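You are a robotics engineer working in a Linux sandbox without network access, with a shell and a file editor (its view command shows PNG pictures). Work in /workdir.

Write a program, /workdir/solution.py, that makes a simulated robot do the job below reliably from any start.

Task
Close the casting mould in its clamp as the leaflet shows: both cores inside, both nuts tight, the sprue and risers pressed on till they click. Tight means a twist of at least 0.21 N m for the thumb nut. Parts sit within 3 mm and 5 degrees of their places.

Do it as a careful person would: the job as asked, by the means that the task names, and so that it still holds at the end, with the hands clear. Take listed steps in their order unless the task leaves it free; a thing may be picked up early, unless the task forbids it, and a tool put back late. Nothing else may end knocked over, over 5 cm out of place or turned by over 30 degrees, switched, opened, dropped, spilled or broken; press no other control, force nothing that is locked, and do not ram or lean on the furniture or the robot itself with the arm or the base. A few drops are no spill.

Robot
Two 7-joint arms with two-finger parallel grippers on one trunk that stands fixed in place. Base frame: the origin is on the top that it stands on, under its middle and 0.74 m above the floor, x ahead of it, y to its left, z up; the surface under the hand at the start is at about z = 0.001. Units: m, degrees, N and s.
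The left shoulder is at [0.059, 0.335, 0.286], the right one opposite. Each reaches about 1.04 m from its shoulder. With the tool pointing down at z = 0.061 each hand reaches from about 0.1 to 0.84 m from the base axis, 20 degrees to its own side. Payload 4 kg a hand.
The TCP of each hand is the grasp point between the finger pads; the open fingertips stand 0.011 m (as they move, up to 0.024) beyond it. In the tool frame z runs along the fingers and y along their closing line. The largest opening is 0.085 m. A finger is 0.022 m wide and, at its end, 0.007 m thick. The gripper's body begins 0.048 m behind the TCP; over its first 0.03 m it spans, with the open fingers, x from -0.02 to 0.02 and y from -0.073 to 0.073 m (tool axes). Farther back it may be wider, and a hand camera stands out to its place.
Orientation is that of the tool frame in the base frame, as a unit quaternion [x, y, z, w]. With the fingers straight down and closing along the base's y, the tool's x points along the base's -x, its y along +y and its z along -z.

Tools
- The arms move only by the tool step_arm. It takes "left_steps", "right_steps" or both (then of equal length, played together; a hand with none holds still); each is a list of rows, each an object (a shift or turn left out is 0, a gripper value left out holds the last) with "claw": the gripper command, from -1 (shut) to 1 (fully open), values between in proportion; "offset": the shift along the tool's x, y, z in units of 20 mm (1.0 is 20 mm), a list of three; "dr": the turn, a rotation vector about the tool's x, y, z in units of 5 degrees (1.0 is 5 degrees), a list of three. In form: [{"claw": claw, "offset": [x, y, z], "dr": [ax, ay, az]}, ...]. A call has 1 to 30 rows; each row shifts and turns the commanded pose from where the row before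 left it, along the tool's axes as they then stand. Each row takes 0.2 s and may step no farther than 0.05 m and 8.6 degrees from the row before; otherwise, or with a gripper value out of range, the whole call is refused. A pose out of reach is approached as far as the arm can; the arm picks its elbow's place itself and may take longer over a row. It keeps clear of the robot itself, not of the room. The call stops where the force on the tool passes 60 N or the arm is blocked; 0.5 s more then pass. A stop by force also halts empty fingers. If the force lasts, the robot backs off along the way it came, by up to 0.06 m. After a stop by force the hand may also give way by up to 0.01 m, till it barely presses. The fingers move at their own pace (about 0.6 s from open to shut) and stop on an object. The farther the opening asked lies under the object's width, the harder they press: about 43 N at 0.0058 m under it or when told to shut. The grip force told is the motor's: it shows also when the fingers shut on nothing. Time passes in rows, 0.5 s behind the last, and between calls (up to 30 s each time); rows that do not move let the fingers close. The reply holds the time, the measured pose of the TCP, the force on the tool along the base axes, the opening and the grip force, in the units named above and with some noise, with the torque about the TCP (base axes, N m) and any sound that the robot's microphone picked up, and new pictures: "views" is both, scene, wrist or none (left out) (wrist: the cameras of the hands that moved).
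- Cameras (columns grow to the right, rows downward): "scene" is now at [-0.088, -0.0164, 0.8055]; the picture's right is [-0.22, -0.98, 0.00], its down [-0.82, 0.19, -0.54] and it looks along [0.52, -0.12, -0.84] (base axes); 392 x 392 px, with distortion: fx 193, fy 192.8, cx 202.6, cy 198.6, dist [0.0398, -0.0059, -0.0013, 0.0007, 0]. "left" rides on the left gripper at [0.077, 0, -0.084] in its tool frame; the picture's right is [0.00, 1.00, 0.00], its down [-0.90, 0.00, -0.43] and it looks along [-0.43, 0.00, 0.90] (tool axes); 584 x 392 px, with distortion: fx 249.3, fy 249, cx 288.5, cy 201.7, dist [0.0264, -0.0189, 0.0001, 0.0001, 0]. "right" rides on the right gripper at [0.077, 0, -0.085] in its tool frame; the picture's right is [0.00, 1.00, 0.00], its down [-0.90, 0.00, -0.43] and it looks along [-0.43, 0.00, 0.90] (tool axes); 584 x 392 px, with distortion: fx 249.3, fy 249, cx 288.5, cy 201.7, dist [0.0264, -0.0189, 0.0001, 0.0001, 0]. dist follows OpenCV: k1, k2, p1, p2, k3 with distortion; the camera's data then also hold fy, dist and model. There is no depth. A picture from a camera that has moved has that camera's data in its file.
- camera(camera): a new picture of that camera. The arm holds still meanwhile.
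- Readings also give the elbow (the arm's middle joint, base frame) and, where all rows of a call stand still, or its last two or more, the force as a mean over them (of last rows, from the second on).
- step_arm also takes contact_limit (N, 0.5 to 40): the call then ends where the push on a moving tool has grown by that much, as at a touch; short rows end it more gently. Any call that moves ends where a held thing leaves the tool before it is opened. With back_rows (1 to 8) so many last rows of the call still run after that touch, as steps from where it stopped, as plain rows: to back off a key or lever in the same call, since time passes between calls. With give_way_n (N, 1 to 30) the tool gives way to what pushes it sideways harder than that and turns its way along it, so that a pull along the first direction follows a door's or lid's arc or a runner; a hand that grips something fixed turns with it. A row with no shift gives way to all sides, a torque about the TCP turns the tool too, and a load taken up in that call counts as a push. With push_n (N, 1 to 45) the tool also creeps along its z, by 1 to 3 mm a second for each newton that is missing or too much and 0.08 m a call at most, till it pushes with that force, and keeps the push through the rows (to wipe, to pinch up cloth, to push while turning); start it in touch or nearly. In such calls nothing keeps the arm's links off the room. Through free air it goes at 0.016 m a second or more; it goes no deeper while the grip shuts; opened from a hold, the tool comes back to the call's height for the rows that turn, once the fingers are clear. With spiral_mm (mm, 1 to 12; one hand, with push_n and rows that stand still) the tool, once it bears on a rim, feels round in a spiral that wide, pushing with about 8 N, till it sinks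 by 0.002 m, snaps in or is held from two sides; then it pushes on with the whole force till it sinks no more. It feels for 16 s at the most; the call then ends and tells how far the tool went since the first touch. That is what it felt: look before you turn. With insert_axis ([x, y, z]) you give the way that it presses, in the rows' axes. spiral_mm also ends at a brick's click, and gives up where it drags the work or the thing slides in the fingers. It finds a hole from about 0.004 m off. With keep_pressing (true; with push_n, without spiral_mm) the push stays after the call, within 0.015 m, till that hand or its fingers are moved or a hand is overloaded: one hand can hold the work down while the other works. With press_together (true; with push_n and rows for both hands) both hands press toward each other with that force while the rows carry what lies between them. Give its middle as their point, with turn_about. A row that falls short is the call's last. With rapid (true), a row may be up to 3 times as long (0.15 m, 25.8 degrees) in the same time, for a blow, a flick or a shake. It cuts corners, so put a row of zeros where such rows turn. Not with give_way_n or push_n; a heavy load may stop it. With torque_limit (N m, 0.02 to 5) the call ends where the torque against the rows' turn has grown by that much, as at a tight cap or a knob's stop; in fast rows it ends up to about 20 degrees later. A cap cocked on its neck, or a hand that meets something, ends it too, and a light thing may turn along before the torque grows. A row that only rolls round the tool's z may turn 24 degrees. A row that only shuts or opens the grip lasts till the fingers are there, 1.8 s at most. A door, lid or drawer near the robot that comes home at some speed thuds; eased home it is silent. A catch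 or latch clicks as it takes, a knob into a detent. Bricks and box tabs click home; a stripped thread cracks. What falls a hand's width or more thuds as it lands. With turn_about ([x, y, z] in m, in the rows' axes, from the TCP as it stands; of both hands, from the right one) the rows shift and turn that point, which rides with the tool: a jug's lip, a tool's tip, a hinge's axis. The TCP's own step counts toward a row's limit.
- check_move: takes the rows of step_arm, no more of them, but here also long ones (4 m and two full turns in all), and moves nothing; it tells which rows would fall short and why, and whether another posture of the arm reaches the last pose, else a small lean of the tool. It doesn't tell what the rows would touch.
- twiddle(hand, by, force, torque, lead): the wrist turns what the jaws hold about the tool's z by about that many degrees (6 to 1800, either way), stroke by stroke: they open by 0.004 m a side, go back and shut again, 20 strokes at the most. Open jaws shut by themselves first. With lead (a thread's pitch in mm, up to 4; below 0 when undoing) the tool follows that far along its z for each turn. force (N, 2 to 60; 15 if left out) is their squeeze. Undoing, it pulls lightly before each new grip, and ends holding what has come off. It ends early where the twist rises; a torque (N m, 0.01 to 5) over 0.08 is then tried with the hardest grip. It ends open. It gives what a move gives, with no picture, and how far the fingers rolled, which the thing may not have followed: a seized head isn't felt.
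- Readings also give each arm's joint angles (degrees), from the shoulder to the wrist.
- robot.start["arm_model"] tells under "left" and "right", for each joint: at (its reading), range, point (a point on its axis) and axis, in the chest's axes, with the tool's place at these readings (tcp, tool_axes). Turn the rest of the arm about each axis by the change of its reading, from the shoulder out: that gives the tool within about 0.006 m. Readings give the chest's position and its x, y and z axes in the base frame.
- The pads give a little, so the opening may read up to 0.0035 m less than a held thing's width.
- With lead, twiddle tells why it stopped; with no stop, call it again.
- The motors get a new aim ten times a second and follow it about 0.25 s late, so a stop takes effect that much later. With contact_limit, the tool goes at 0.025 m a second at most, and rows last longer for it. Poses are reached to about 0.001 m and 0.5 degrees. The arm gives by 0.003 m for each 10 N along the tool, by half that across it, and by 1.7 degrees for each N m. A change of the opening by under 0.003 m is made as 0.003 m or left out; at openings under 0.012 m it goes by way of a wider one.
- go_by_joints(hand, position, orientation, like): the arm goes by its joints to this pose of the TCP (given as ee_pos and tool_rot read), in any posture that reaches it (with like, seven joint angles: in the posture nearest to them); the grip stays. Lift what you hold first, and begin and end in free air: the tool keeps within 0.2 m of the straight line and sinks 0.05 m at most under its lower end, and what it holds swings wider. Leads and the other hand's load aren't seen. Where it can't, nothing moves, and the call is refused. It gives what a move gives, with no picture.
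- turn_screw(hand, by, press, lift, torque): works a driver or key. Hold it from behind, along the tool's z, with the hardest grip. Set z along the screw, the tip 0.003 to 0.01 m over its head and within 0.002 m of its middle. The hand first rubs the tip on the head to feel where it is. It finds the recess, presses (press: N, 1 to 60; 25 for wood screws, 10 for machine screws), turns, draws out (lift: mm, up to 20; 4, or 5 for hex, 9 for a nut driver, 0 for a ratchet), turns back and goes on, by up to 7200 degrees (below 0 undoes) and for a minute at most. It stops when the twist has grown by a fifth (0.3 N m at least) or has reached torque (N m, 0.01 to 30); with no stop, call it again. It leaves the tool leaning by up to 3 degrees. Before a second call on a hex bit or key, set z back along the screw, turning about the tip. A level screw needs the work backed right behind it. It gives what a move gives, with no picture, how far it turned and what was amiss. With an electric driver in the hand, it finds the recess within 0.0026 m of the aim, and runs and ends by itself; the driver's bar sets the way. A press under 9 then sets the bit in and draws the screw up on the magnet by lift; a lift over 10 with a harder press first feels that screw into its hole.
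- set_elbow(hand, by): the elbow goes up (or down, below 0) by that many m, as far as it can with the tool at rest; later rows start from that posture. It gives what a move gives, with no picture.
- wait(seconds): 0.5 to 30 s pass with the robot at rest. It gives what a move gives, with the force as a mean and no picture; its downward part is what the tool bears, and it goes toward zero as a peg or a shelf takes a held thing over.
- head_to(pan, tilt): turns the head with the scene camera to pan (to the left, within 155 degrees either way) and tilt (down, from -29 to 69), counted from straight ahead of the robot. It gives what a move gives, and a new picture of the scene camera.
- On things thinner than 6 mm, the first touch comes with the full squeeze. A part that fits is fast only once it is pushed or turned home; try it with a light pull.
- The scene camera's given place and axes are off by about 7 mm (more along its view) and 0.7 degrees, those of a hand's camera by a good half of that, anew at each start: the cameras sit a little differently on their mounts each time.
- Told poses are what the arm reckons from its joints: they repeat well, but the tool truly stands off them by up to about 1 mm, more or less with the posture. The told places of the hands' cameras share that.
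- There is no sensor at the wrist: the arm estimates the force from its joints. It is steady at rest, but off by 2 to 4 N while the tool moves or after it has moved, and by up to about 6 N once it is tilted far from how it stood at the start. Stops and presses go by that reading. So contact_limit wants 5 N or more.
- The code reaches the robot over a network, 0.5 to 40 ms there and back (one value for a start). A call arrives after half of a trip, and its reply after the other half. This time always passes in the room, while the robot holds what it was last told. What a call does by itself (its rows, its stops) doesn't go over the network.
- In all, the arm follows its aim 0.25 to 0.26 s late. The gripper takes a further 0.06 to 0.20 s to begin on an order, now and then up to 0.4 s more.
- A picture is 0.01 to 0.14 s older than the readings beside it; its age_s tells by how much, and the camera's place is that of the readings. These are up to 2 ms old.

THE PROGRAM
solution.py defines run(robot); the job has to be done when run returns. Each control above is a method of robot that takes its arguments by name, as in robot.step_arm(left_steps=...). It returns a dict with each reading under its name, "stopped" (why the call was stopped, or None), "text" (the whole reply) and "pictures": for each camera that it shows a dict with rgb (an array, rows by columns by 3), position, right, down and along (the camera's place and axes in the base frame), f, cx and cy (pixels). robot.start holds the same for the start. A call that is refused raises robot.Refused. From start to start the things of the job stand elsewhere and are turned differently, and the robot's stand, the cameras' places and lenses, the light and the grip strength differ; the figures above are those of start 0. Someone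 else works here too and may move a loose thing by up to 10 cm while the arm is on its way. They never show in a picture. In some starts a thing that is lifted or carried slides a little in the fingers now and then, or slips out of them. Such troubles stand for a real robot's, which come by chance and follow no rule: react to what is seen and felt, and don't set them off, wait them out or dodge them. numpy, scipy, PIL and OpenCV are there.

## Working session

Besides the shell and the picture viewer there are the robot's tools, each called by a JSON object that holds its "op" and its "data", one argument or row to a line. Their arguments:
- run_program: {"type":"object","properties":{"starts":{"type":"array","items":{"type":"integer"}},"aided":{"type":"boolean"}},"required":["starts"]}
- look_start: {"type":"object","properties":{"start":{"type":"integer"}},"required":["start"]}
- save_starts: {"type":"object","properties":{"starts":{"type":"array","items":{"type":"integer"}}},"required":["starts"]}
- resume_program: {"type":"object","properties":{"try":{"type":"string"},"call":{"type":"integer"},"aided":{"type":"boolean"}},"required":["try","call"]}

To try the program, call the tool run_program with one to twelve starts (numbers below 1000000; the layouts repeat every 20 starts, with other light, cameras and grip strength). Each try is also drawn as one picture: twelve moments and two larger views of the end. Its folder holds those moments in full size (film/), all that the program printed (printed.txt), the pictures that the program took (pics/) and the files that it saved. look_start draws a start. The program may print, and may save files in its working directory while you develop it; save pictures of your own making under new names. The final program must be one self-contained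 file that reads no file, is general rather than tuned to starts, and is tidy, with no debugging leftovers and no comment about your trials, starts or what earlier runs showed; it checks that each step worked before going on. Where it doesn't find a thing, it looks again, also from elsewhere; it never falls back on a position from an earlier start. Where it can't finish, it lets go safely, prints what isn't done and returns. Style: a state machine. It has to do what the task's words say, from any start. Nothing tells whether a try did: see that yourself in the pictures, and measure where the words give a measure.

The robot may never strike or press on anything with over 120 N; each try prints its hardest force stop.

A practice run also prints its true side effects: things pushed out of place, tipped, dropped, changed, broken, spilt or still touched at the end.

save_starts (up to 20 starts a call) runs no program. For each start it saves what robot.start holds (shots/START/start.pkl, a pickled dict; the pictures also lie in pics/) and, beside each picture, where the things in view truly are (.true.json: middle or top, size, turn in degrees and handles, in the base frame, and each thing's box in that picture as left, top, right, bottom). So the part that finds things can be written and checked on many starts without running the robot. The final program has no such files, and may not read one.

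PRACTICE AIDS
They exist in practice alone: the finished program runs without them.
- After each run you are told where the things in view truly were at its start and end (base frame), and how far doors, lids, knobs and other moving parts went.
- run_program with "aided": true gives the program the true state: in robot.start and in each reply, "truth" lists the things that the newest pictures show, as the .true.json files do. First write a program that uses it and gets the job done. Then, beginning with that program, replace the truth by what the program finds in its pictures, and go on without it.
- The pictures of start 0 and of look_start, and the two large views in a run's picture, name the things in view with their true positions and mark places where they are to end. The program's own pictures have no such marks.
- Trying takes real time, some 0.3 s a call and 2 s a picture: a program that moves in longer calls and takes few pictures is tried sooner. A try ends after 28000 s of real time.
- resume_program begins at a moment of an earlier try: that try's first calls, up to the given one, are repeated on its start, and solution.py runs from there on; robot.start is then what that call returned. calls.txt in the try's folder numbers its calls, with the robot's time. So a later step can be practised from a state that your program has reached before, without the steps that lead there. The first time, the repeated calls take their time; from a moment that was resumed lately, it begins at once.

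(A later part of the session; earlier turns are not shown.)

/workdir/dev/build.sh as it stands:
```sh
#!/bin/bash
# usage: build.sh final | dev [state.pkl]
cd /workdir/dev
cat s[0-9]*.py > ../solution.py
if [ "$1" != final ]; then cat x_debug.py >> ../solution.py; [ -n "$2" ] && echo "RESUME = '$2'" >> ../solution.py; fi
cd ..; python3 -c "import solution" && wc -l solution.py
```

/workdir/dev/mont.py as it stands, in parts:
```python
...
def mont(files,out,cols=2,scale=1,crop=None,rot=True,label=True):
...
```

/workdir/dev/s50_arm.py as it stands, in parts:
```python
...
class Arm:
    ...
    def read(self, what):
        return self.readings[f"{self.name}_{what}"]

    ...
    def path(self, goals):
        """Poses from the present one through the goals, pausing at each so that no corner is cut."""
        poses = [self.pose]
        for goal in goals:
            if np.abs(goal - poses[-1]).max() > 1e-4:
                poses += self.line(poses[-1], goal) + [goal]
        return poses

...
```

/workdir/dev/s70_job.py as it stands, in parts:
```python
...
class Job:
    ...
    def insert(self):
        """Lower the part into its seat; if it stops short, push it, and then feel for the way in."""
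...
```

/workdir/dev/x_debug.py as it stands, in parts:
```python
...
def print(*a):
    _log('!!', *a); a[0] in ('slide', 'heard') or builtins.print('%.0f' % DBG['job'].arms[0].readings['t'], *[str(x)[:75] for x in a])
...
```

```bash
cd /workdir && cat dev/x_debug.py && cat dev/lg.sh && cat dev/mont.py && cat dev/show.py
```

```text
# ================================================================ DEV ONLY
import pickle, time, os, traceback
np.set_printoptions(precision=2, suppress=True, linewidth=200)
DBG = dict(n=0, job=None, state='', last=None)
import builtins
_LOG = None
_TN = {'lower mould half': 'lower mould half', 'core': 'window core', 'upper mould half': 'upper mould half', 'clamp bar': 'clamp bar', 'thumb nut': 'thumb nut', 'riser': 'vent riser', 'sprue': 'pouring sprue'}
def _log(*a):
    global _LOG
    _LOG = _LOG or open('log.txt', 'w')
    builtins.print('%6.1f' % DBG['job'].arms[0].readings['t'], *a, file=_LOG, flush=True)
def print(*a):
    _log('!!', *a); a[0] in ('slide', 'heard') or builtins.print('%.0f' % DBG['job'].arms[0].readings['t'], *[str(x)[:75] for x in a])
def _pose(p):
    return '[%.1f %.1f %.1f] y%.1f l%.1f' % (*(p[:3, 3] * 1e3), wrap(tool_yaw(p)), lean(p))
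def _true(view, part, pose):
    ts = [t for t in (getattr(view, 'truth', None) or []) if t['name'] == _TN.get(part.name)]
    if not ts: return ''
    m = Thing(part, pose).middle
    t = min(ts, key=lambda t: np.linalg.norm(np.array(t['centre']) - m))
    return 'TRUE-est %s tilt %s' % ((np.array(t['centre']) - m) * 1e3, t.get('tilt'))
def _mark(view, part, pose):
    if hasattr(view, 'file'):
        view.items.append((part.name, pose)); _save(view)
def _save(v):
    pickle.dump(dict(gains=v.gains, rgb=v.rgb, focal=v.focal, centre=v.centre, dist=v.dist, camera=v.camera, tool=v.tool, opening=v.opening, items=v.items, truth=v.truth, built=v.built), open(v.file, 'wb'))
_look = Arm.look
def look(self, *a, **k):
    v = _look(self, *a, **k); v.gains = self.gains; v.file = 'v%03d_%s_%s.pkl' % (DBG['n'], DBG['state'], self.name[0]); DBG['n'] += 1
    v.items = []; v.built = [(t.part.name, t.pose) for t in DBG['job'].bench.built] if DBG['job'].bench else []; v.opening = self.read('opening'); v.truth = self.readings.get('truth'); _save(v); DBG['last'] = v; return v
Arm.look = look
_call = Arm.call
def call(self, method, **kw):
    r = _call(self, method, **kw)
    opts = {k: v for k, v in kw.items() if k in ('contact_limit', 'push_n', 'spiral_mm', 'torque_limit', 'give_way_n')}
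    extra = [l[:200] for l in r['text'].split('\n') if not l.startswith(('left_', 'right_', 'chest', 'head', 't:', 'truth')) and 'joints allow' not in l] if method != 'camera' else []
    if opts or r['stopped'] or r.get('heard'):
        _log('     ', opts, _pose(self.pose), 'F', self.read('force'), 'T', self.read('ft_torque'), 'op', self.read('opening'), self.read('finger_force'), r.get('heard') or '', ' | '.join(e.split('; the commanded')[0] for e in extra))
        if r.get('heard') and 'snap' not in str(r['heard']): print('heard', r['heard'], DBG['state'])
    return r
Arm.call = call
_move = Arm.move
def move(self, goals, **k):
    start = self.pose
    try:
        _move(self, goals, **k)
        if np.linalg.norm(self.pose[:3, 3] - goals[-1][:3, 3]) > 0.006: _log('    short (tolerated)', _pose(goals[-1]), 'at', _pose(self.pose), self.read('joint angles'), [l for l in self.readings['text'].split('\n') if not l.startswith(('left_', 'right_', 'chest', 'head', 't:', 'truth'))])
    except Trouble:
        _log('    SHORT', _pose(start), self.polar(start), '->', [_pose(g) for g in goals], self.polar(goals[-1]), 'at', _pose(self.pose), self.read('joint angles'), self.read('elbow'), [l for l in self.readings['text'].split('\n') if not l.startswith(('left_', 'right_', 'chest', 'head', 't:', 'truth'))]); raise
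Arm.move = move
_can = Arm.can_move
def can(self, goals):
    ok = _can(self, goals)
    if not ok: _log('    cannot', self.name[0], _pose(goals[-1]))
    return ok
Arm.can_move = can
def _held(name, f):
    def g(view, part, held, *a, **k):
        outer = not DBG.get('inheld'); DBG['inheld'] = True
        h = f(view, part, held, *a, **k)
        if outer:
            DBG['inheld'] = False; _mark(view, part, view.tool @ h)
            _log('    ' + name, h[:3, 3] * 1e3, 'change', (h[:3, 3] - held[:3, 3]) * 1e3, turn_between(np.eye(4), h @ inv(held)), view.file[:4], _true(view, part, view.tool @ h))
            if name == 'slide' and np.linalg.norm(h[:3, 3] - held[:3, 3]) > 1.5 * MM: print('slide', part.name, np.round((h[:3, 3] - held[:3, 3]) * 1e3, 1), view.file[:4])
        return h
    return g
fit_held = _held('held', fit_held); follow_slide = _held('slide', follow_slide)
_refine = refine
def refine(views, thing, spread, *a, **k):
    r = _refine(views, thing, spread, *a, **k)
    if not DBG.get('quiet'):
        _log('    fit%d %s %.2f/%.2f' % (len(views), thing.part.name[:5], r.score, r.support), _pose(r.pose), 'moved', (r.middle - thing.middle) * 1e3, views[-1].file[:4], _true(views[-1], thing.part, r.pose)); _mark(views[-1], thing.part, r.pose)
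    return r
_search = search
def search(*a, **k):
    DBG['quiet'] = True; r = _search(*a, **k); DBG['quiet'] = False; return r
_fit_mount = fit_mount
def fit_mount(views, clamp):
    r = _fit_mount(views, clamp); _log('    mount', r[0][:3, 3] * 1e3, turn_between(views[0].mount, r[0]), _pose(r[1]), '%.2f' % r[2]); return r
def _dump(j):
    b = j.bench
    pickle.dump(dict(gains=[a.gains for a in j.arms], mounts=[a.mount for a in j.arms], offsets=[a.offset for a in j.arms], arm=j.arms.index(j.arm), edges=(b.near, b.far, b.right, b.left), built=[(t.part.name, t.pose) for t in b.built], tight=j.nuts_tight, loose=[(t.part.name, t.pose, t.score) for t in b.loose if t is not j.target]), open('state_%07.1f.pkl' % j.arms[0].readings['t'], 'wb'))
def _restore(j, f):
    d = pickle.load(open(f, 'rb')); P = {p.name: p for p in (CLAMP, LOWER, CORE, UPPER, BAR, NUT, SPRUE, RISER)}
    for a, m, o in zip(j.arms, d['mounts'], d['offsets']): a.mount, a.offset = m, o
    for a, g in zip(j.arms, d.get('gains', ())): a.gains = g
    j.arm = j.arms[d['arm']]; j.bench = Bench(j.arms, d['built'][0][1], d['edges']); j.bench.built = [Thing(P[n], p) for n, p in d['built']]; j.bench.loose = [Thing(P[n], p, s, s) for n, p, s in d.get('loose', ())]; j.bench.update(); j.nuts_tight = d['tight']; j.calibrated = True
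def _wrap(name):
    f = getattr(Job, name)
    def g(self):
        DBG['state'] = name; t0 = time.process_time()
        if name == 'next_step':
            _dump(self)
            if STOP_AT and len(self.bench.built) > STOP_AT: return self.finish
        else: _log(name, self.arm.name[0], self.step.part.name if self.bench and len(self.bench.built) < len(STEPS) else '')
        if name == 'choose':
            b = self.bench; pickle.dump(dict(clamp=b.built[0].pose, edges=b.edges, built=[(t.part.name, t.pose) for t in b.built], loose=[(t.part.name, t.pose) for t in b.loose if t is not self.target], thing=(self.target.part.name, self.target.pose)), open('choose_%07.1f.pkl' % self.arm.readings['t'], 'wb'))
        r = f(self)
        if name == 'find_clamp': _log('    mat', np.array([self.bench.near, self.bench.far, self.bench.right, self.bench.left]) * 1e3)
        if name == 'survey':
            _log('    loose', ', '.join('%s %.2f (%.0f %.0f) l%.0f' % (t.part.name[:5], t.score, *t.middle[:2] * 1e3, lean(t.pose)) for t in self.bench.loose), 'cpu %.1f' % (time.process_time() - t0), DBG['last'].file[:4])
            for t in self.bench.loose: _mark(DBG['last'], t.part, t.pose)
        if name == 'inspect': _log('    ->', r.__name__, 'cpu %.1f' % (time.process_time() - t0))
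        if name == 'examine':
            _mark(DBG['last'], self.target.part, self.target.pose)
            _log('    target %s %.2f' % (self.target.part.name[:5], self.target.score), _pose(self.target.pose), 'cpu %.1f' % (time.process_time() - t0), DBG['last'].file[:4], _true(DBG['last'], self.target.part, self.target.pose))
        if name == 'choose':
            m = self.move
            _log('    plan', m.arm.name[0], 'cost %.0f op %.0f' % (m.cost, m.opening * 1e3), 'tw %.0f>%.0f' % (m.arm.polar(self.target.pose @ m.grasp)[2], m.arm.polar(m.goal @ m.grasp)[2]), 'tilt %.0f' % (180 - lean(self.target.pose @ m.grasp)), 'seat' if m.into_seat else _pose(m.goal), 'cpu %.1f' % (time.process_time() - t0))
        if name in ('insert',): _log('    over seat %.2f' % (self.height_over_seat() * 1e3))
        return r
    g.__name__ = name; setattr(Job, name, g)
for _n in 'prepare find_clamp calibrate inspect retire next_step survey examine choose approach grasp carry set_down align insert press release check run_down tighten recover finish give_up'.split():
    _wrap(_n)
INJECT = None
_carry = Job.carry
def carry(self):
    key = len(self.bench.built); arm = self.arm; rng = np.random.default_rng(int(arm.readings['t'] * 1000) + key)
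    if INJECT and key in INJECT and key not in DBG.setdefault('dropped', set()) and (self.move.into_seat or rng.random() < .5):
        DBG['dropped'].add(key); arm.lift(0.015)
        goal = shifted(self.move.goal @ inv(self.held), UP * (0.016 + self.step.entry * MM * self.move.into_seat))
        rows = arm.rows(arm.path(self.bench.route(arm, arm.pose, goal, arm.read('opening'), apply(self.held, self.target.part.shape.skin))))
        k = int(rng.integers(min(2, len(rows) - 1), min(len(rows), 26))); rows = rows[:k + 3]
        rows[k]['claw'] = (self.move.width + 7 * MM) / 0.0425 - 1; arm.play(rows)
        print('INJECT', self.target.part.name, np.round((arm.pose @ self.held)[:3, 3] * 1e3))
    return _carry(self) if self.gripping() else self.check_grip()
carry.__name__ = 'carry'; Job.carry = carry
RESUME = UNCLEAR = STOP_AT = None; RESUMES = {}
def run(robot):
    global RESUME, UNCLEAR, STOP_AT
    j = DBG['job'] = Job(robot)
    for t, v in RESUMES.items():
        if abs(t - robot.start['t']) < 3.5: RESUME, UNCLEAR, STOP_AT = '/workdir/runs/%s/state_%07.1f.pkl' % (v[0], t), v[1], v[2]
    if RESUME:
        _restore(j, RESUME); j.prepare = j.next_step
        if UNCLEAR: j.unclear, j.troubles = np.array(UNCLEAR) * MM, 1
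    j.run()
#!/bin/bash
# lg.sh RUN t0 t1 : brief log
awk -v a=${2:-0} -v b=${3:-99999} '$1>=a && $1<=b' /workdir/runs/$1/log.txt | grep -E "plan|!!|SHORT|target|cannot|inspect|->|survey" | grep -v " fit" | cut -c1-${W:-150}
import cv2,sys,numpy as np,pickle
def load(f):
    if f.endswith('.pkl'):
        P=pickle.load(open(f,'rb')); return cv2.cvtColor(P['rgb'],cv2.COLOR_RGB2BGR)
    return cv2.imread(f)
def mont(files,out,cols=2,scale=1,crop=None,rot=True,label=True):
    ims=[]
    for f in files:
        im=load(f) if isinstance(f,str) else f
        if crop: im=im[crop[1]:crop[3],crop[0]:crop[2]]
        if rot: im=cv2.rotate(im,cv2.ROTATE_180)
        im=cv2.resize(im,None,fx=scale,fy=scale,interpolation=cv2.INTER_CUBIC)
        if label and isinstance(f,str): cv2.putText(im,f.split('/')[-1][:-4],(3,14),0,0.5,(0,255,255),1)
        ims.append(im)
    H=max(i.shape[0] for i in ims);W=max(i.shape[1] for i in ims)
    ims=[cv2.copyMakeBorder(i,0,H-i.shape[0],0,W-i.shape[1],cv2.BORDER_CONSTANT) for i in ims]
    while len(ims)%cols: ims.append(np.zeros_like(ims[0]))
    cv2.imwrite(out,np.vstack([np.hstack(ims[i:i+cols]) for i in range(0,len(ims),cols)]))
if __name__=='__main__':
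    import argparse
    a=argparse.ArgumentParser();a.add_argument('f',nargs='+');a.add_argument('-o',default='/workdir/a.png');a.add_argument('-c',type=int,default=2);a.add_argument('-s',type=float,default=1);a.add_argument('-k');a.add_argument('-n',action='store_true')
    a=a.parse_args()
    mont(a.f,a.o,a.c,a.s,list(map(int,a.k.split(','))) if a.k else None,not a.n)
import pickle,sys,glob
sys.path.insert(0,'/workdir/dev')
exec(''.join(open(f'/workdir/dev/{f}.py').read() for f in ('s10_geom','s20_parts','s30_view')))
from mont import mont
PARTS={p.name:p for p in (CLAMP,LOWER,CORE,UPPER,BAR,NUT,SPRUE,RISER)}
def loadv(f,gains=None):
    d=pickle.load(open(f,'rb')); t=d['camera']
    v=View(dict(rgb=d['rgb'],f=d['focal'][0],fy=d['focal'][1],cx=d['centre'][0],cy=d['centre'][1],dist=d['dist'],right=t[:3,0],down=t[:3,1],along=t[:3,2],position=t[:3,3]),d['tool'],d.get('opening',0.05),None,d.get('gains',(1,1,1)) if gains is None else gains)
    v.camera=d['camera']; v.items=d['items']; v.name=f.split('/')[-1][:-4]; return v
def overlay(v,items,size=380,pad=14,full=False,marks=True):
    P=[]
    for n,pose in items:
        sh=PARTS[n].shape; P.append(v.project(apply(pose,sh.samples[sh.seen_from(apply(inv(pose),v.eye)),:3])))
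    if full or not P: x0,y0,x1,y1=0,0,*v.rgb.shape[1::-1]
    else:
        x0,y0=np.maximum(P[0].min(0)-pad,0).astype(int);x1,y1=(P[0].max(0)+pad).astype(int)
    im=v.rgb[y0:y1,x0:x1,::-1]
    if im.size==0: return np.zeros((size,size,3),np.uint8)
    s=size/max(im.shape[:2]); im=cv2.resize(im,None,fx=s,fy=s,interpolation=cv2.INTER_CUBIC)
    if marks:
      for i,px in enumerate(P):
        for p in px[::1 if s>2 else 2]: cv2.circle(im,tuple(np.round(((p-[x0,y0]+.5)*s-.5)*16).astype(int)),10,(255,255,0) if i==0 else (0,255,0),-1,cv2.LINE_AA,4)
    im=cv2.rotate(im,cv2.ROTATE_180); cv2.putText(im,getattr(v,'name',''),(3,14),0,0.45,(0,255,255),1); return im
if __name__=='__main__':
    import argparse
    a=argparse.ArgumentParser();a.add_argument('f',nargs='+');a.add_argument('-o',default='/workdir/a.png');a.add_argument('-c',type=int,default=4);a.add_argument('-s',type=int,default=340);a.add_argument('-p',type=int,default=20);a.add_argument('-F',action='store_true');a.add_argument('-n',action='store_true')
    a=a.parse_args(); vs=[loadv(f) for f in a.f]
    mont([overlay(v,v.items,a.s,a.p,a.F,not a.n) for v in vs],a.o,a.c,rot=False)
```

```bash
cd /workdir && python3 - <<'E'
import re,glob
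L=open('runs/041_start73/calls.txt').read().split('\n')
print([l.split()[0]+':'+l.split()[1] for l in L if 'camera' in l and int(l.split()[0])>270])
print([l for l in L if 'go_by' in l])
E
ls runs/041_start73/pics/*.png | awk -F/ '{print $NF}' | tr '\n' ' '
```

```text
['274:476.1', '282:486.5', '286:490.8', '298:508.6', '302:512.9', '310:525.7', '316:548.0', '322:557.4', '326:561.8', '334:574.1', '338:585.3', '342:591.0', '347:597.4', '350:603.5', '357:614.0', '361:618.2', '365:624.8', '376:647.4', '380:651.7', '384:656.0', '390:683.2', '395:689.3', '398:694.0', '406:703.8', '412:710.0', '416:714.3', '424:726.6', '428:741.5', '432:744.8', '436:749.1', '439:753.0', '446:760.9', '450:765.2', '454:770.3', '458:774.7', '461:779.4', '468:789.3', '472:793.5', '476:800.4', '486:816.8', '490:821.2', '494:825.5', '500:849.9', '505:855.4', '508:860.1', '516:869.9', '524:892.0', '528:896.3', '532:900.7', '536:917.5', '545:931.8', '549:936.1', '553:940.5', '557:949.4', '561:956.4', '565:964.1', '569:971.4', '573:980.6', '577:993.3', '581:998.0', '585:1002.3', '589:1006.6', '593:1016.2', '597:1023.0', '601:1030.3', '605:1038.4', '609:1044.7', '613:1048.6', '617:1053.0', '621:1057.3', '625:1068.9', '629:1075.4', '633:1081.7', '637:1089.5', '641:1099.8', '645:1107.6', '650:1122.4', '654:1128.7', '658:1133.0', '662:1137.4', '666:1150.2', '670:1156.5', '674:1166.0', '678:1170.8', '682:1175.2', '686:1179.5', '690:1190.3', '694:1196.9', '698:1203.3', '702:1210.3', '706:1222.4', '710:1229.4', '714:1233.8', '718:1238.1', '722:1249.2', '726:1255.0', '730:1260.7', '734:1268.6', '738:1276.8', '742:1279.1', '746:1283.5', '750:1287.8', '754:1298.0', '758:1304.3', '762:1311.1', '766:1319.8', '770:1328.1', '774:1337.2', '779:1346.2', '783:1350.5', '787:1354.8', '791:1366.6', '795:1371.2', '798:1375.1',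 '805:1382.9', '811:1389.5', '815:1393.8', '819:1398.2']
['3 9.3 s go_by_joints', '5 17.3 s go_by_joints', '371 638.3 s go_by_joints', '520 884.8 s go_by_joints', '823 1415.4 s go_by_joints']
000_left.png 000_right.png 000_scene.png 010_left.png 012_left.png 014_left.png 017_left.png 019_left.png 022_left.png 027_right.png 029_right.png 032_right.png 034_right.png 039_right.png 044_right.png 049_right.png 053_right.png 056_right.png 066_right.png 071_right.png 076_right.png 081_right.png 085_right.png 089_right.png 098_right.png 102_right.png 107_right.png 111_right.png 115_right.png 118_right.png 127_right.png 132_right.png 137_right.png 141_right.png 146_right.png 149_right.png 155_right.png 161_right.png 166_right.png 170_right.png 175_right.png 180_right.png 184_right.png 189_right.png 192_right.png 199_right.png 204_right.png 208_right.png 212_right.png 218_right.png 221_right.png 229_right.png 234_right.png 239_left.png 244_left.png 248_left.png 256_left.png 260_left.png 265_left.png 269_left.png 274_left.png 277_left.png 284_left.png 289_left.png 293_left.png 296_left.png 303_left.png 308_left.png 312_left.png 320_left.png 324_left.png 338_left.png 342_left.png 351_right.png 357_left.png 364_left.png 368_left.png 376_right.png 380_right.png 385_right.png 390_right.png 393_right.png 400_right.png 404_right.png 409_right.png 420_right.png 424_right.png 429_right.png 435_left.png 440_left.png 444_left.png 452_left.png 458_left.png 462_left.png 470_right.png 475_right.png 479_right.png 483_right.png 486_right.png 493_right.png 497_right.png 501_right.png 505_right.png 509_right.png 516_right.png 520_right.png 524_right.png 535_right.png 539_right.png 543_right.png 549_left.png 554_left.png 558_left.png 566_left.png 574_left.png 578_left.png 582_left.png 587_left.png 596_left.png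 600_left.png 604_left.png 608_left.png 612_left.png 617_left.png 621_left.png 625_left.png 629_left.png 633_left.png 637_left.png 641_left.png 646_left.png 650_left.png 654_left.png 658_left.png 662_left.png 666_left.png 670_left.png 674_left.png 679_left.png 683_left.png 687_left.png 691_left.png 695_left.png 699_left.png 704_right.png 709_right.png 713_right.png 717_right.png 721_right.png 725_right.png 729_right.png 733_right.png 737_right.png 741_right.png 746_right.png 750_right.png 754_right.png 758_right.png 762_right.png 766_right.png 770_right.png 774_right.png 778_right.png 783_right.png 787_right.png 791_right.png 795_right.png 799_right.png 803_right.png 807_right.png 811_right.png 815_right.png 819_right.png 823_right.png 828_right.png 832_right.png 837_right.png 841_right.png 845_right.png 849_right.png 853_right.png 856_right.png 863_right.png 869_right.png 874_right.png 878_right.png 
```

```bash
cd /workdir && dev/build.sh dev
```

```text
2067 solution.py
```

{"op": "run_program", "data": {
  "starts": [73],
  "aided": true
}}

```text
start 73: the program ran to its end; ended at 986 s after 587 calls; force stops 0; side effects: none; picture: runs/042_start73/film.png
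truly, at the start (base frame, m): lower mould half middle [0.241, 0.17, 0.014], turned -56.0 degrees; window core middle [0.336, 0.123, 0.014], turned 28.0 degrees; window core middle [0.413, -0.148, 0.014], turned 7.0 degrees; upper mould half middle [0.162, 0.024, 0.015], turned 37.0 degrees; clamp bar middle [0.197, -0.091, 0.011], turned 12.0 degrees; thumb nut middle [0.295, -0.254, 0.009], turned 146.0 degrees; vent riser middle [0.243, 0.047, 0.009], turned 138.0 degrees; thumb nut middle [0.316, -0.129, 0.01], turned -110.0 degrees; vent riser middle [0.439, 0.055, 0.009], turned 174.0 degrees; pouring sprue middle [0.444, -0.204, 0.017], turned 135.0 degrees; model coal wagon middle [0.368, 0.325, 0.016], turned -94.0 degrees; model railway signal middle [0.443, 0.349, 0.028], turned -90.0 degrees; mould leaflet middle [0.597, 0.01, 0.133], turned -89.0 degrees; long brick parapet middle [0.3, 0.37, 0.011], turned -90.0 degrees; loft floor middle [0.393, -0.346, 0.019], turned -87.0 degrees; sluice gate middle [0.298, -0.326, 0.022], turned -94.0 degrees
truly, at the end (base frame, m): lower mould half middle [0.338, -0.005, 0.024], turned -90.0 degrees; upper mould half middle [0.338, -0.005, 0.046], turned 89.0 degrees; clamp bar middle [0.338, -0.004, 0.069], turned 90.0 degrees; thumb nut middle [0.338, -0.063, 0.078], turned 82.0 degrees; vent riser middle [0.338, -0.031, 0.087], turned -102.0 degrees; thumb nut middle [0.338, 0.053, 0.078], turned 154.0 degrees; vent riser middle [0.338, 0.023, 0.087], turned 65.0 degrees; pouring sprue middle [0.338, -0.004, 0.09], turned -30.0 degrees; model poplar tree middle [0.333, -0.461, 0.039], turned -85.0 degrees; stone window wall middle [0.248, -0.441, 0.026], turned -92.0 degrees; scenic mill base middle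 [0.323, -0.631, 0.027], turned -90.0 degrees; scenic river base middle [0.343, 0.635, 0.01], turned -90.0 degrees; model steam engine middle [0.368, 0.425, 0.022], turned -85.0 degrees; millstone middle [0.203, -0.561, 0.008], turned -90.0 degrees; stone door wall middle [0.198, -0.441, 0.026], turned -88.0 degrees; viaduct deck middle [0.213, 0.635, 0.013], turned -90.0 degrees
986 The mould is closed.
```

```bash
cd /workdir && cat > dev/pics.py <<'E'
"""pics.py RUN t0 t1 [cols scale]: montage of the program's pictures between two times"""
import sys,glob,cv2,json,numpy as np
sys.path.insert(0,'/workdir/dev')
from mont import mont
def listing(run):
    L=[l.split() for l in open(f'/workdir/runs/{run}/calls.txt') if 'camera' in l]
    P=sorted([p for p in glob.glob(f'/workdir/runs/{run}/pics/*.png') if not p.split('/')[-1].startswith('000')], key=lambda p:int(p.split('/')[-1].split('_')[0]))
    assert len(L)==len(P),(len(L),len(P))
    return [(int(l[0]),float(l[1]),p) for l,p in zip(L,P)]
if __name__=='__main__':
    run,t0,t1=sys.argv[1],float(sys.argv[2]),float(sys.argv[3])
    cols=int(sys.argv[4]) if len(sys.argv)>4 else 3; sc=float(sys.argv[5]) if len(sys.argv)>5 else .75
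    ims=[]
    for c,t,p in listing(run):
        if t0<=t<=t1:
            im=cv2.rotate(cv2.imread(p),cv2.ROTATE_180); im=cv2.resize(im,None,fx=sc,fy=sc,interpolation=cv2.INTER_AREA if sc<1 else cv2.INTER_CUBIC)
            cv2.putText(im,f'c{c} t{t} '+p.split('/')[-1][:-4],(3,14),0,0.5,(0,255,255),1); ims.append(im)
    mont(ims,'/workdir/a.png',cols,rot=False)
E
python3 dev/pics.py 041_start73 580 716 4 0.65; cat runs/041_start73/pics/400_right.json
```

```text
{"position": [0.4572, 0.2313, 0.1633], "right": [0.9347, -0.3552, -0.0035], "down": [-0.3193, -0.8445, 0.4301], "along": [-0.1558, -0.4009, -0.9028], "f": 249.3, "cx": 288.5, "cy": 201.7, "fy": 249.0, "dist": [0.0264, -0.0189, 0.0001, 0.0001, 0], "model": "radial", "age_s": 0.022}
```

View /workdir/a.png

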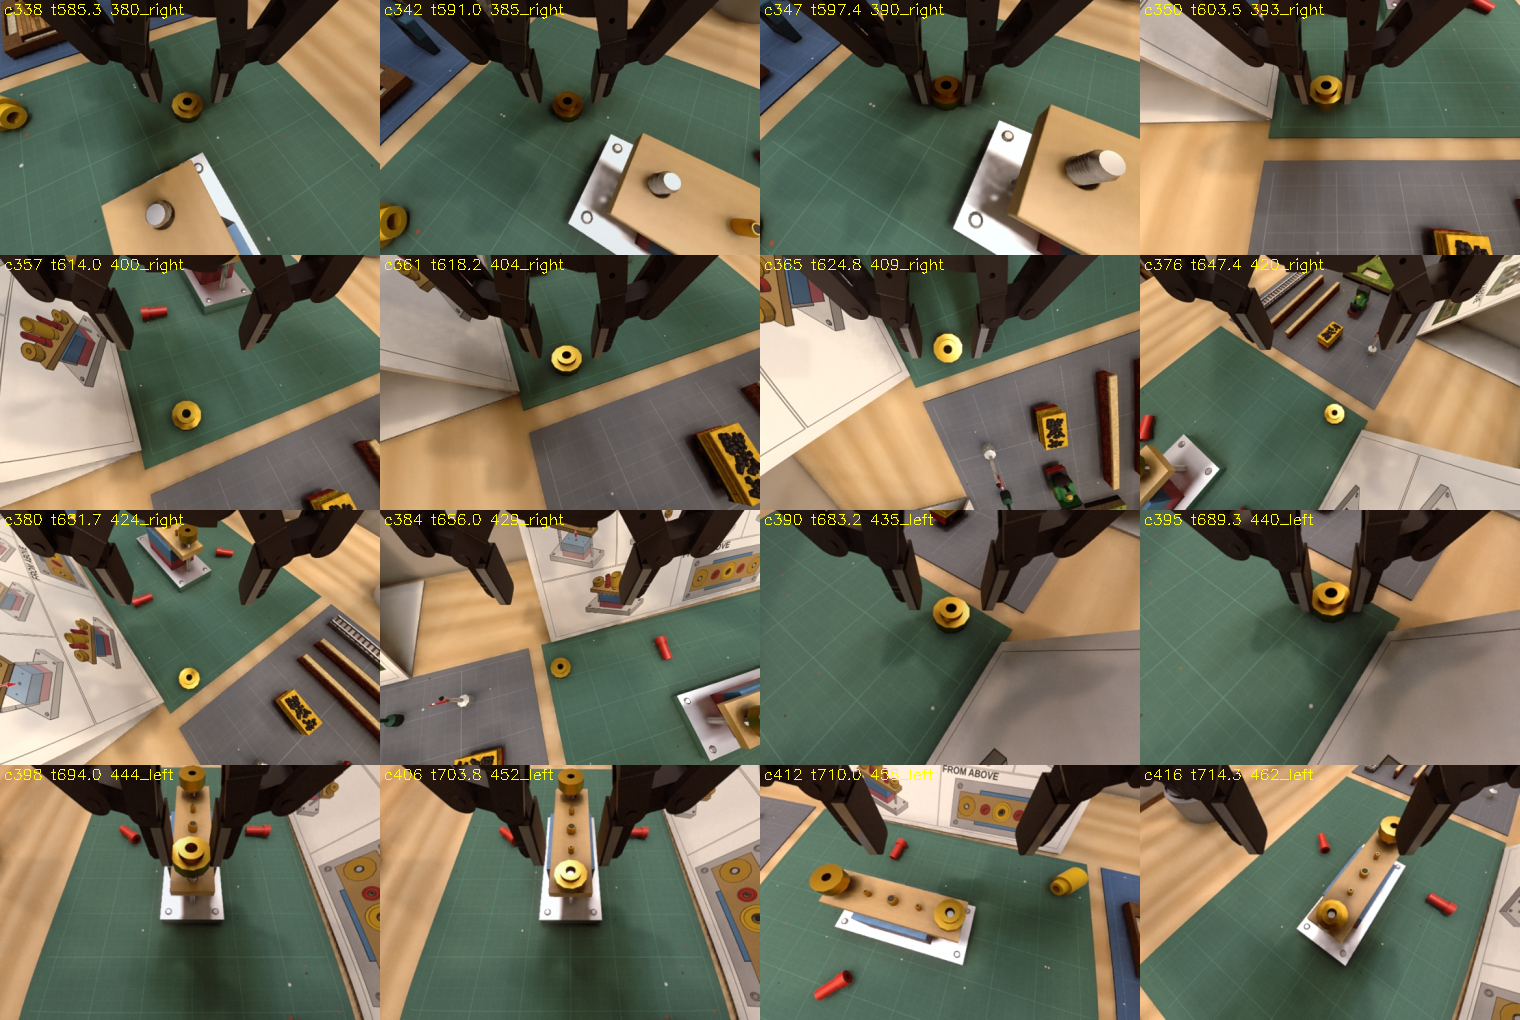

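```bash
cd /workdir && python3 dev/pics.py 041_start73 720 905 4 0.65
```

```text
(no output)
```

View /workdir/a.png

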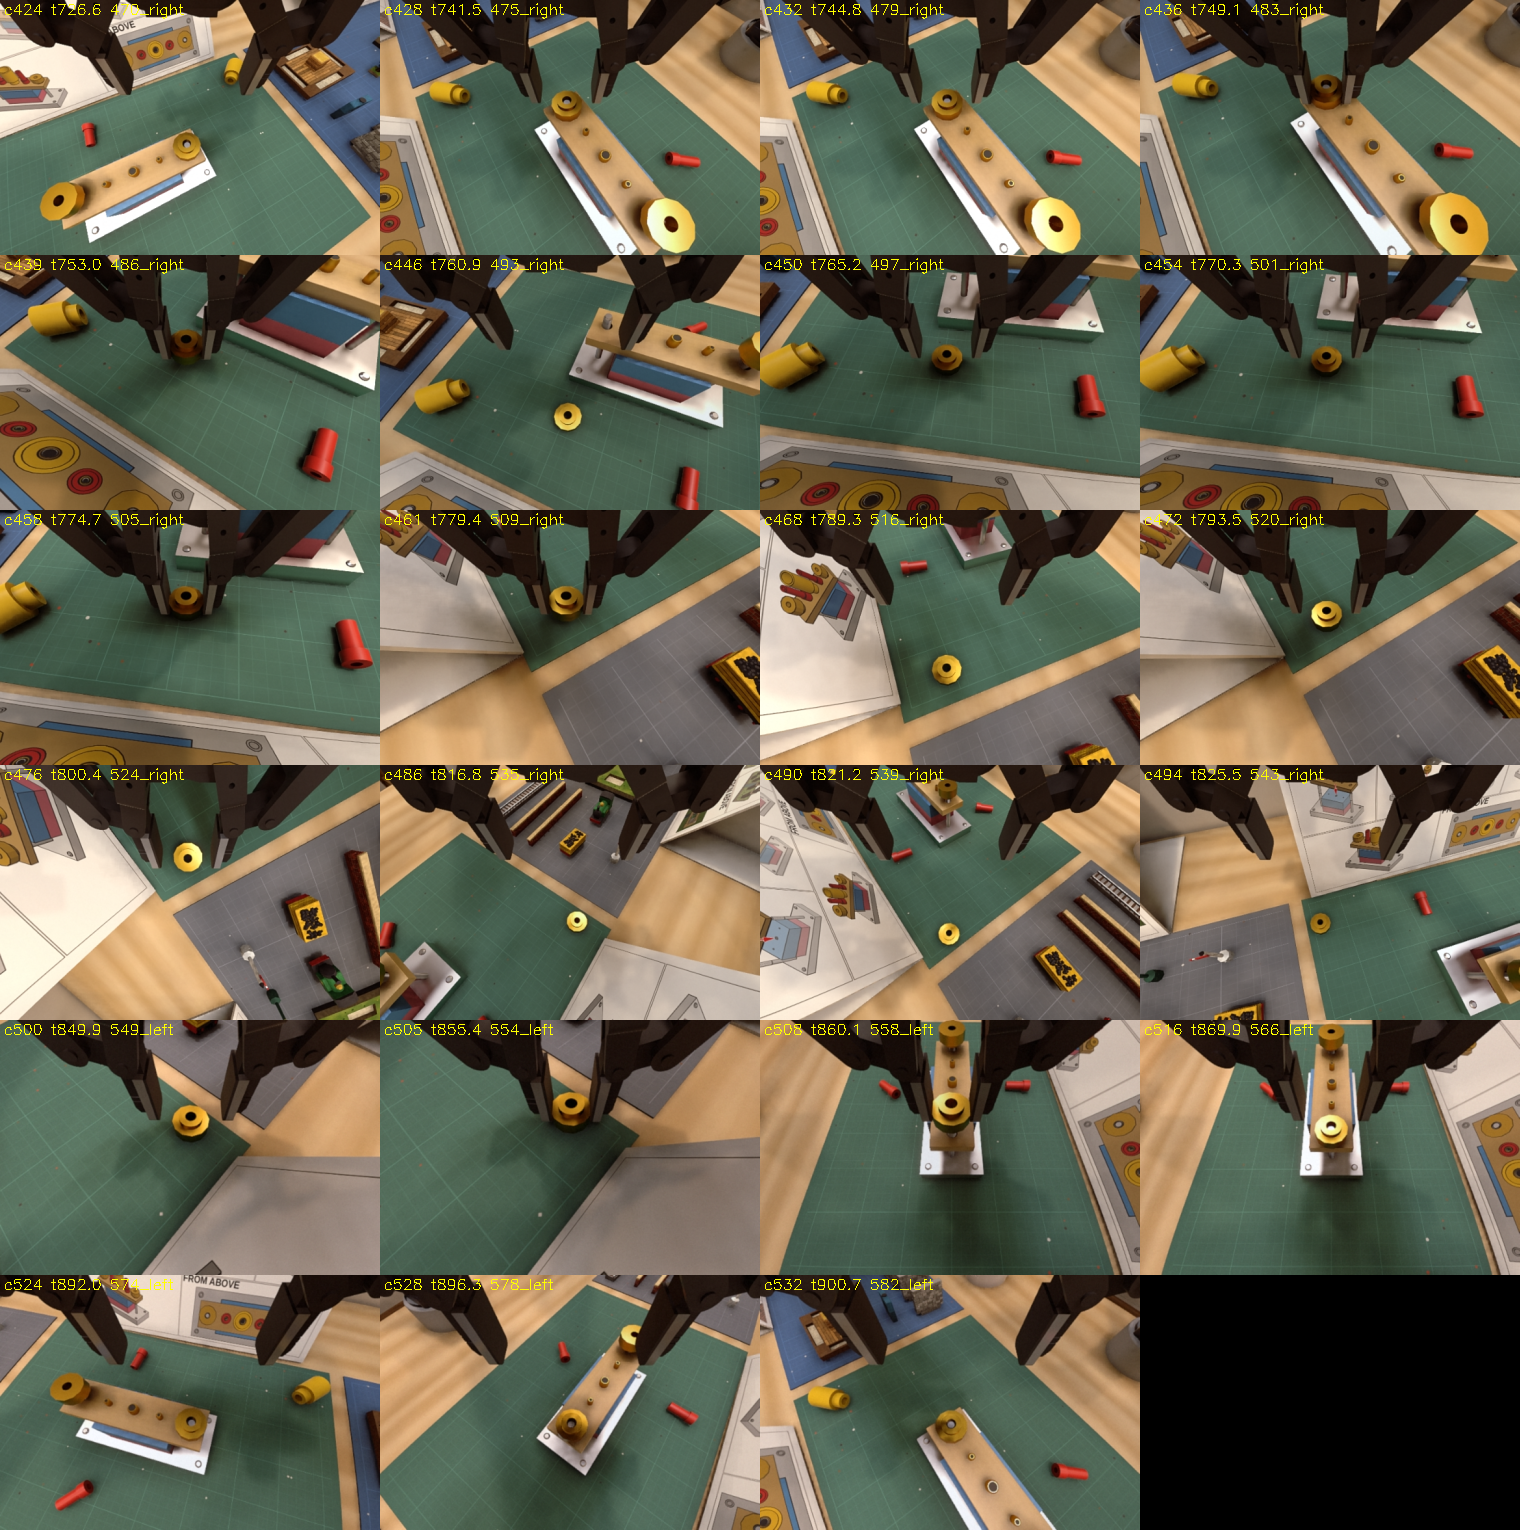

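```bash
cd /workdir && python3 dev/pics.py 041_start73 905 1135 6 0.45; grep -l "thumb.*l1[78][0-9]" runs/*/log.txt | head -20; grep -h "target thumb.*l1[78][0-9]" runs/*/log.txt | wc -l
```

```text
runs/016_start0/log.txt
runs/024_start20/log.txt
runs/024_start36/log.txt
runs/025_start21/log.txt
runs/026_start41/log.txt
runs/026_start45/log.txt
runs/027_start41/log.txt
runs/027_start46/log.txt
runs/027_start47/log.txt
runs/027_start48/log.txt
runs/027_start49/log.txt
runs/027_start50/log.txt
runs/027_start51/log.txt
runs/027_start52/log.txt
runs/027_start53/log.txt
runs/027_start54/log.txt
runs/027_start55/log.txt
runs/027_start56/log.txt
runs/028_start59/log.txt
runs/028_start63/log.txt
3
```

View /workdir/a.png

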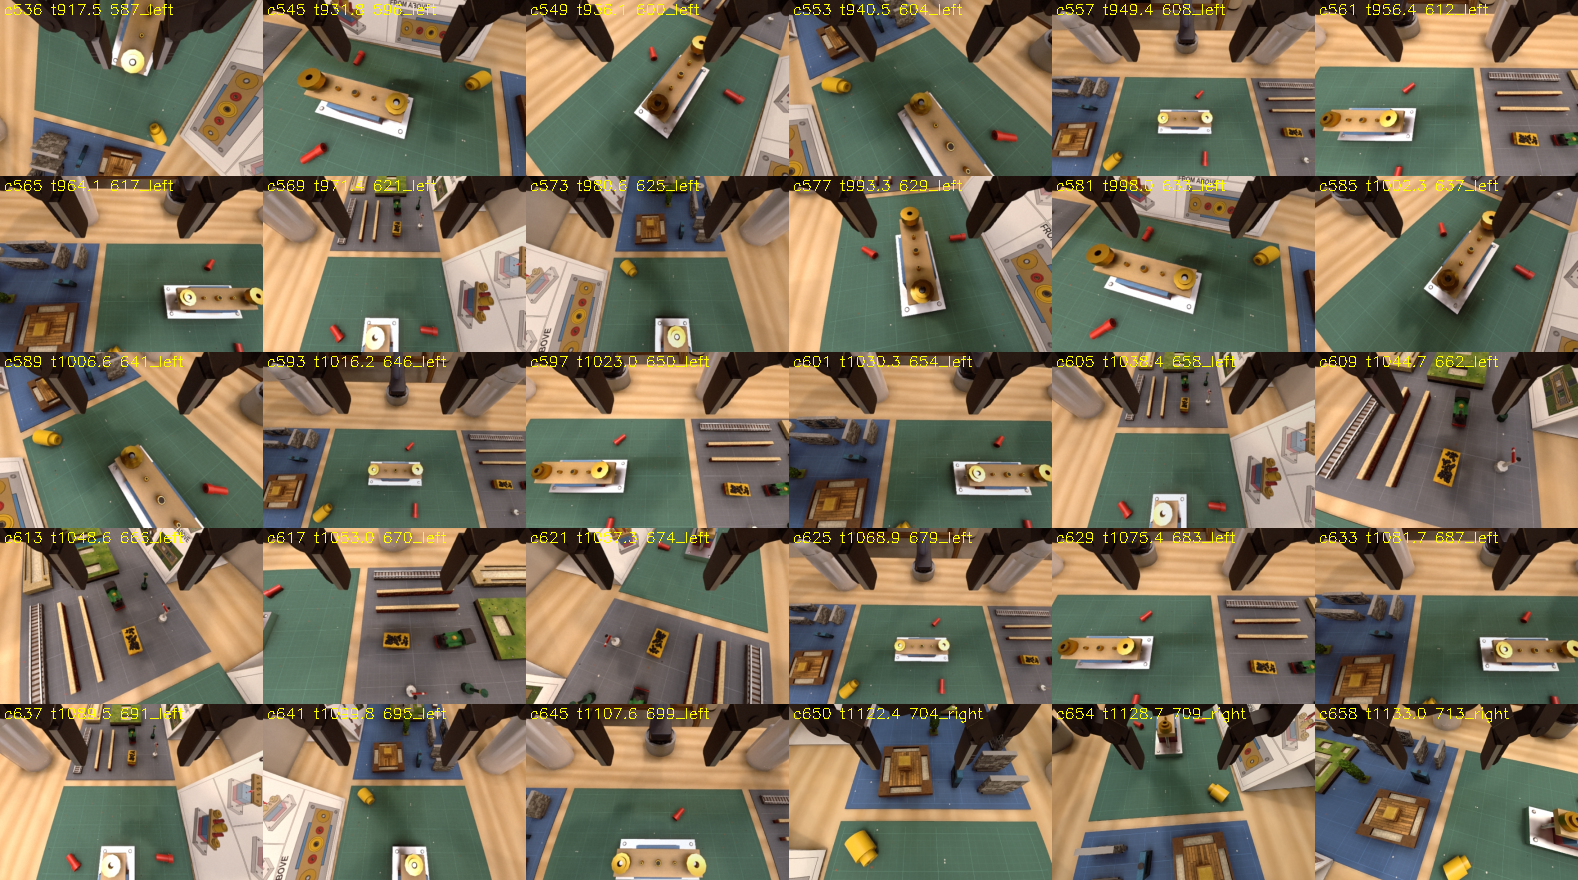

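```bash
cd /workdir && cat dev/lib.py dev/tcase.py; ls runs/042_start73/state* | head -20; cat runs/041_start73/pics/000_left.json; grep -h "target thumb.*l1[78][0-9]" runs/*/log.txt; grep -l "target thumb.*l1[78][0-9]" runs/*/log.txt
```

```text
import sys,glob,time,pickle
sys.path.insert(0,'/workdir/dev')
exec(''.join(open(f).read() for f in sorted(glob.glob('/workdir/dev/s[0-9]*.py'))))
import show
show.View=View
from mont import mont
np.set_printoptions(precision=2,suppress=True,linewidth=200)
P={p.name:p for p in (CLAMP,LOWER,CORE,UPPER,BAR,NUT,SPRUE,RISER)}
TN={'lower mould half':LOWER,'window core':CORE,'upper mould half':UPPER,'clamp bar':BAR,'thumb nut':NUT,'vent riser':RISER,'pouring sprue':SPRUE}
@lru_cache(None)
def oldgains(d,arm):
    fs=sorted(glob.glob(d+'/v*_find_clamp_%s.pkl'%arm))
    if not fs: return np.ones(3)
    v=show.loadv(fs[0]); b=pickle.load(open(fs[0],'rb'))['built']
    return white_balance(v,b[0][1][:3,3] if b else [.33,0])
def lv(pat):
    f=glob.glob('/workdir/runs/'+pat+'*')[0]; d=pickle.load(open(f,'rb')); v=show.loadv(f,None if 'gains' in d else oldgains(f.rsplit('/',1)[0],f[-5]))
    v.built=[Thing(P[n],p) for n,p in d['built']]; v.truth=d['truth']; v.opening=d['opening']; return v
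def ps(t): return '%s %.2f/%.2f %s y%.0f l%.1f'%(t.part.name[:5],t.score,t.support,t.middle*1e3,heading(t.pose),lean(t.pose))
exec(open('/workdir/dev/lib.py').read())
ST=pickle.load(open('/workdir/shots/0/start.pkl','rb'))
def put(a,pose):
    a.readings[a.name+'_ee_pos']=pose[:3,3].copy(); a.readings[a.name+'_tool_rot']=Rotation.from_matrix(pose[:3,:3]).as_quat()
def case(run,vs,part):
    """bench from the pictures of an inspection"""
    d=pickle.load(open(sorted(glob.glob('/workdir/runs/%s/state_*.pkl'%run))[0],'rb'))
    views=[lv('%s/v%03d'%(run,v)) for v in vs]
    arms=[Arm(None,dict(ST),n) for n in ('left','right')]
    for a in arms: put(a,a.rest)
    b=Bench(arms,d['built'][0][1],d['edges']); b.built=views[0].built
    f=[g for g in sorted(glob.glob('/workdir/runs/%s/v*survey*.pkl'%run)) if int(g.split('/')[-1][1:4])<vs[0]][-1]
    b.loose=[Thing(P[n],p,1,1) for n,p in pickle.load(open(f,'rb'))['items'] if P[n] is not part]
    T=[t for t in pickle.load(open(f,'rb'))['truth'] if t['name'] in TN]
    b.loose=[t for t in b.loose if any(TN[x['name']] is t.part and np.linalg.norm(x['centre']-t.middle)<.01 for x in T)]
    place=[np.array(t['centre']) for t in views[-1].truth if TN.get(t['name']) is part][0]
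    found=b.locate(views,part,place); found.sort(key=lambda t:-t.score)
    return b,views,found
def chain(b,thing,n=6):
    step=STEPS[len(b.built)]; seat=step.seat_on(b.built[step.base]); arm=b.arms[1]; line=''
    thing=Thing(thing.part,thing.pose); b.loose.append(thing)
    for _ in range(n):
        put(arm,arm.above(thing.middle+UP*.15))
        m=next(b.plan(thing,seat,arm),None)
        if not m: line+=' NONE'; break
        if m.arm is not arm: put(arm,arm.rest); arm=m.arm
        line+=' | %s w%.0f c%.0f t%.0f>%.0f %s'%(arm.name[0],m.width*1e3,m.cost,180-lean(thing.pose@m.grasp),180-lean(m.goal@m.grasp),'SEAT' if m.into_seat else 'l%.0f'%lean(m.goal))
        if m.into_seat: break
        thing.pose=m.goal; thing.placed=True
    b.loose.remove(thing); return line
C=pickle.load(open('/workdir/dev/cases.pkl','rb'))
def bench(k):
    c=C[k]; arms=[Arm(None,dict(ST),n) for n in ('left','right')]
    for a in arms: put(a,a.rest)
    b=Bench(arms,c['clamp'],c['edges']); b.built=[Thing(P[n],p) for n,p in c['built']]; b.loose=[Thing(P[n],p) for n,p in c['loose']]; b.update()
    return b,Thing(P[c['thing'][0]],c['thing'][1])
def dumped(run,n=0):
    f=sorted(glob.glob('/workdir/runs/%s/choose_*.pkl'%run))[n]; C[f]=pickle.load(open(f,'rb')); return bench(f)
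def why(b,t):
    b.loose.append(t); b.update(but=t); print(ps(t),[(round(lean(r)),round(o)) for r,o in t.rests])
    G=any_grasps(t)+spigot_grasps(t); R=[]
    for g in G:
        tool=t.pose@g.grasp; op=min(g.width+.007,WIDE); ter=b.wary if slant(tool)>20 else b.known
        h,p=apply(tool,HAND.skin),apply(tool,fingers(op).skin)
        R.append((round(g.width*1e3),round(slant(tool)),round(ter.headroom(h,4)*1e3),round(ter.headroom(p,1)*1e3,1),round(min(999,min(a.strain(tool) for a in b.arms))),round(g.cost),b.tightness(tool,op),(p[(p[:,2]-ter.heights(p,1)).argmin()]*1e3).round()))
    print(len(G),'grasps',sum(r[6]<np.inf and r[4]<999 for r in R),'free')
    for r in sorted(R,key=lambda r:-min(r[3],r[2]))[:5]: print('  ',r)
    for r,o in t.rests[:2]: print('  rest',round(lean(r)),len(b.free_poses(t,r)),len(b.handy_poses(t,r,b.arms[1])))
    b.loose.remove(t)
runs/042_start73/state_00058.1.pkl
runs/042_start73/state_00099.2.pkl
runs/042_start73/state_00141.4.pkl
runs/042_start73/state_00182.4.pkl
runs/042_start73/state_00227.3.pkl
runs/042_start73/state_00274.4.pkl
runs/042_start73/state_00306.4.pkl
runs/042_start73/state_00354.6.pkl
runs/042_start73/state_00643.7.pkl
runs/042_start73/state_00759.3.pkl
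runs/042_start73/state_00865.4.pkl
runs/042_start73/state_00979.7.pkl
{"position": [0.3365, 0.2025, 0.4229], "right": [0.0009, 1.0, -0.0009], "down": [0.9022, -0.0005, 0.4314], "along": [0.4314, -0.0012, -0.9022], "f": 249.3, "cx": 288.5, "cy": 201.7, "fy": 249.0, "dist": [0.0264, -0.0189, 0.0001, 0.0001, 0], "model": "radial", "age_s": 0.043} 721.0     target thumb 0.68 [178.4 70.3 18.4] y23.5 l180.0 cpu 0.8 v106 
 747.0     target thumb 0.63 [377.1 265.8 18.5] y26.2 l180.0 cpu 0.8 v110 
 992.2     target thumb 0.66 [423.5 -218.0 18.3] y121.8 l180.0 cpu 1.0 v138 TRUE-est [-0.53 -0.02 -0.27] tilt 180
runs/025_start21/log.txt
runs/028_start63/log.txt
```

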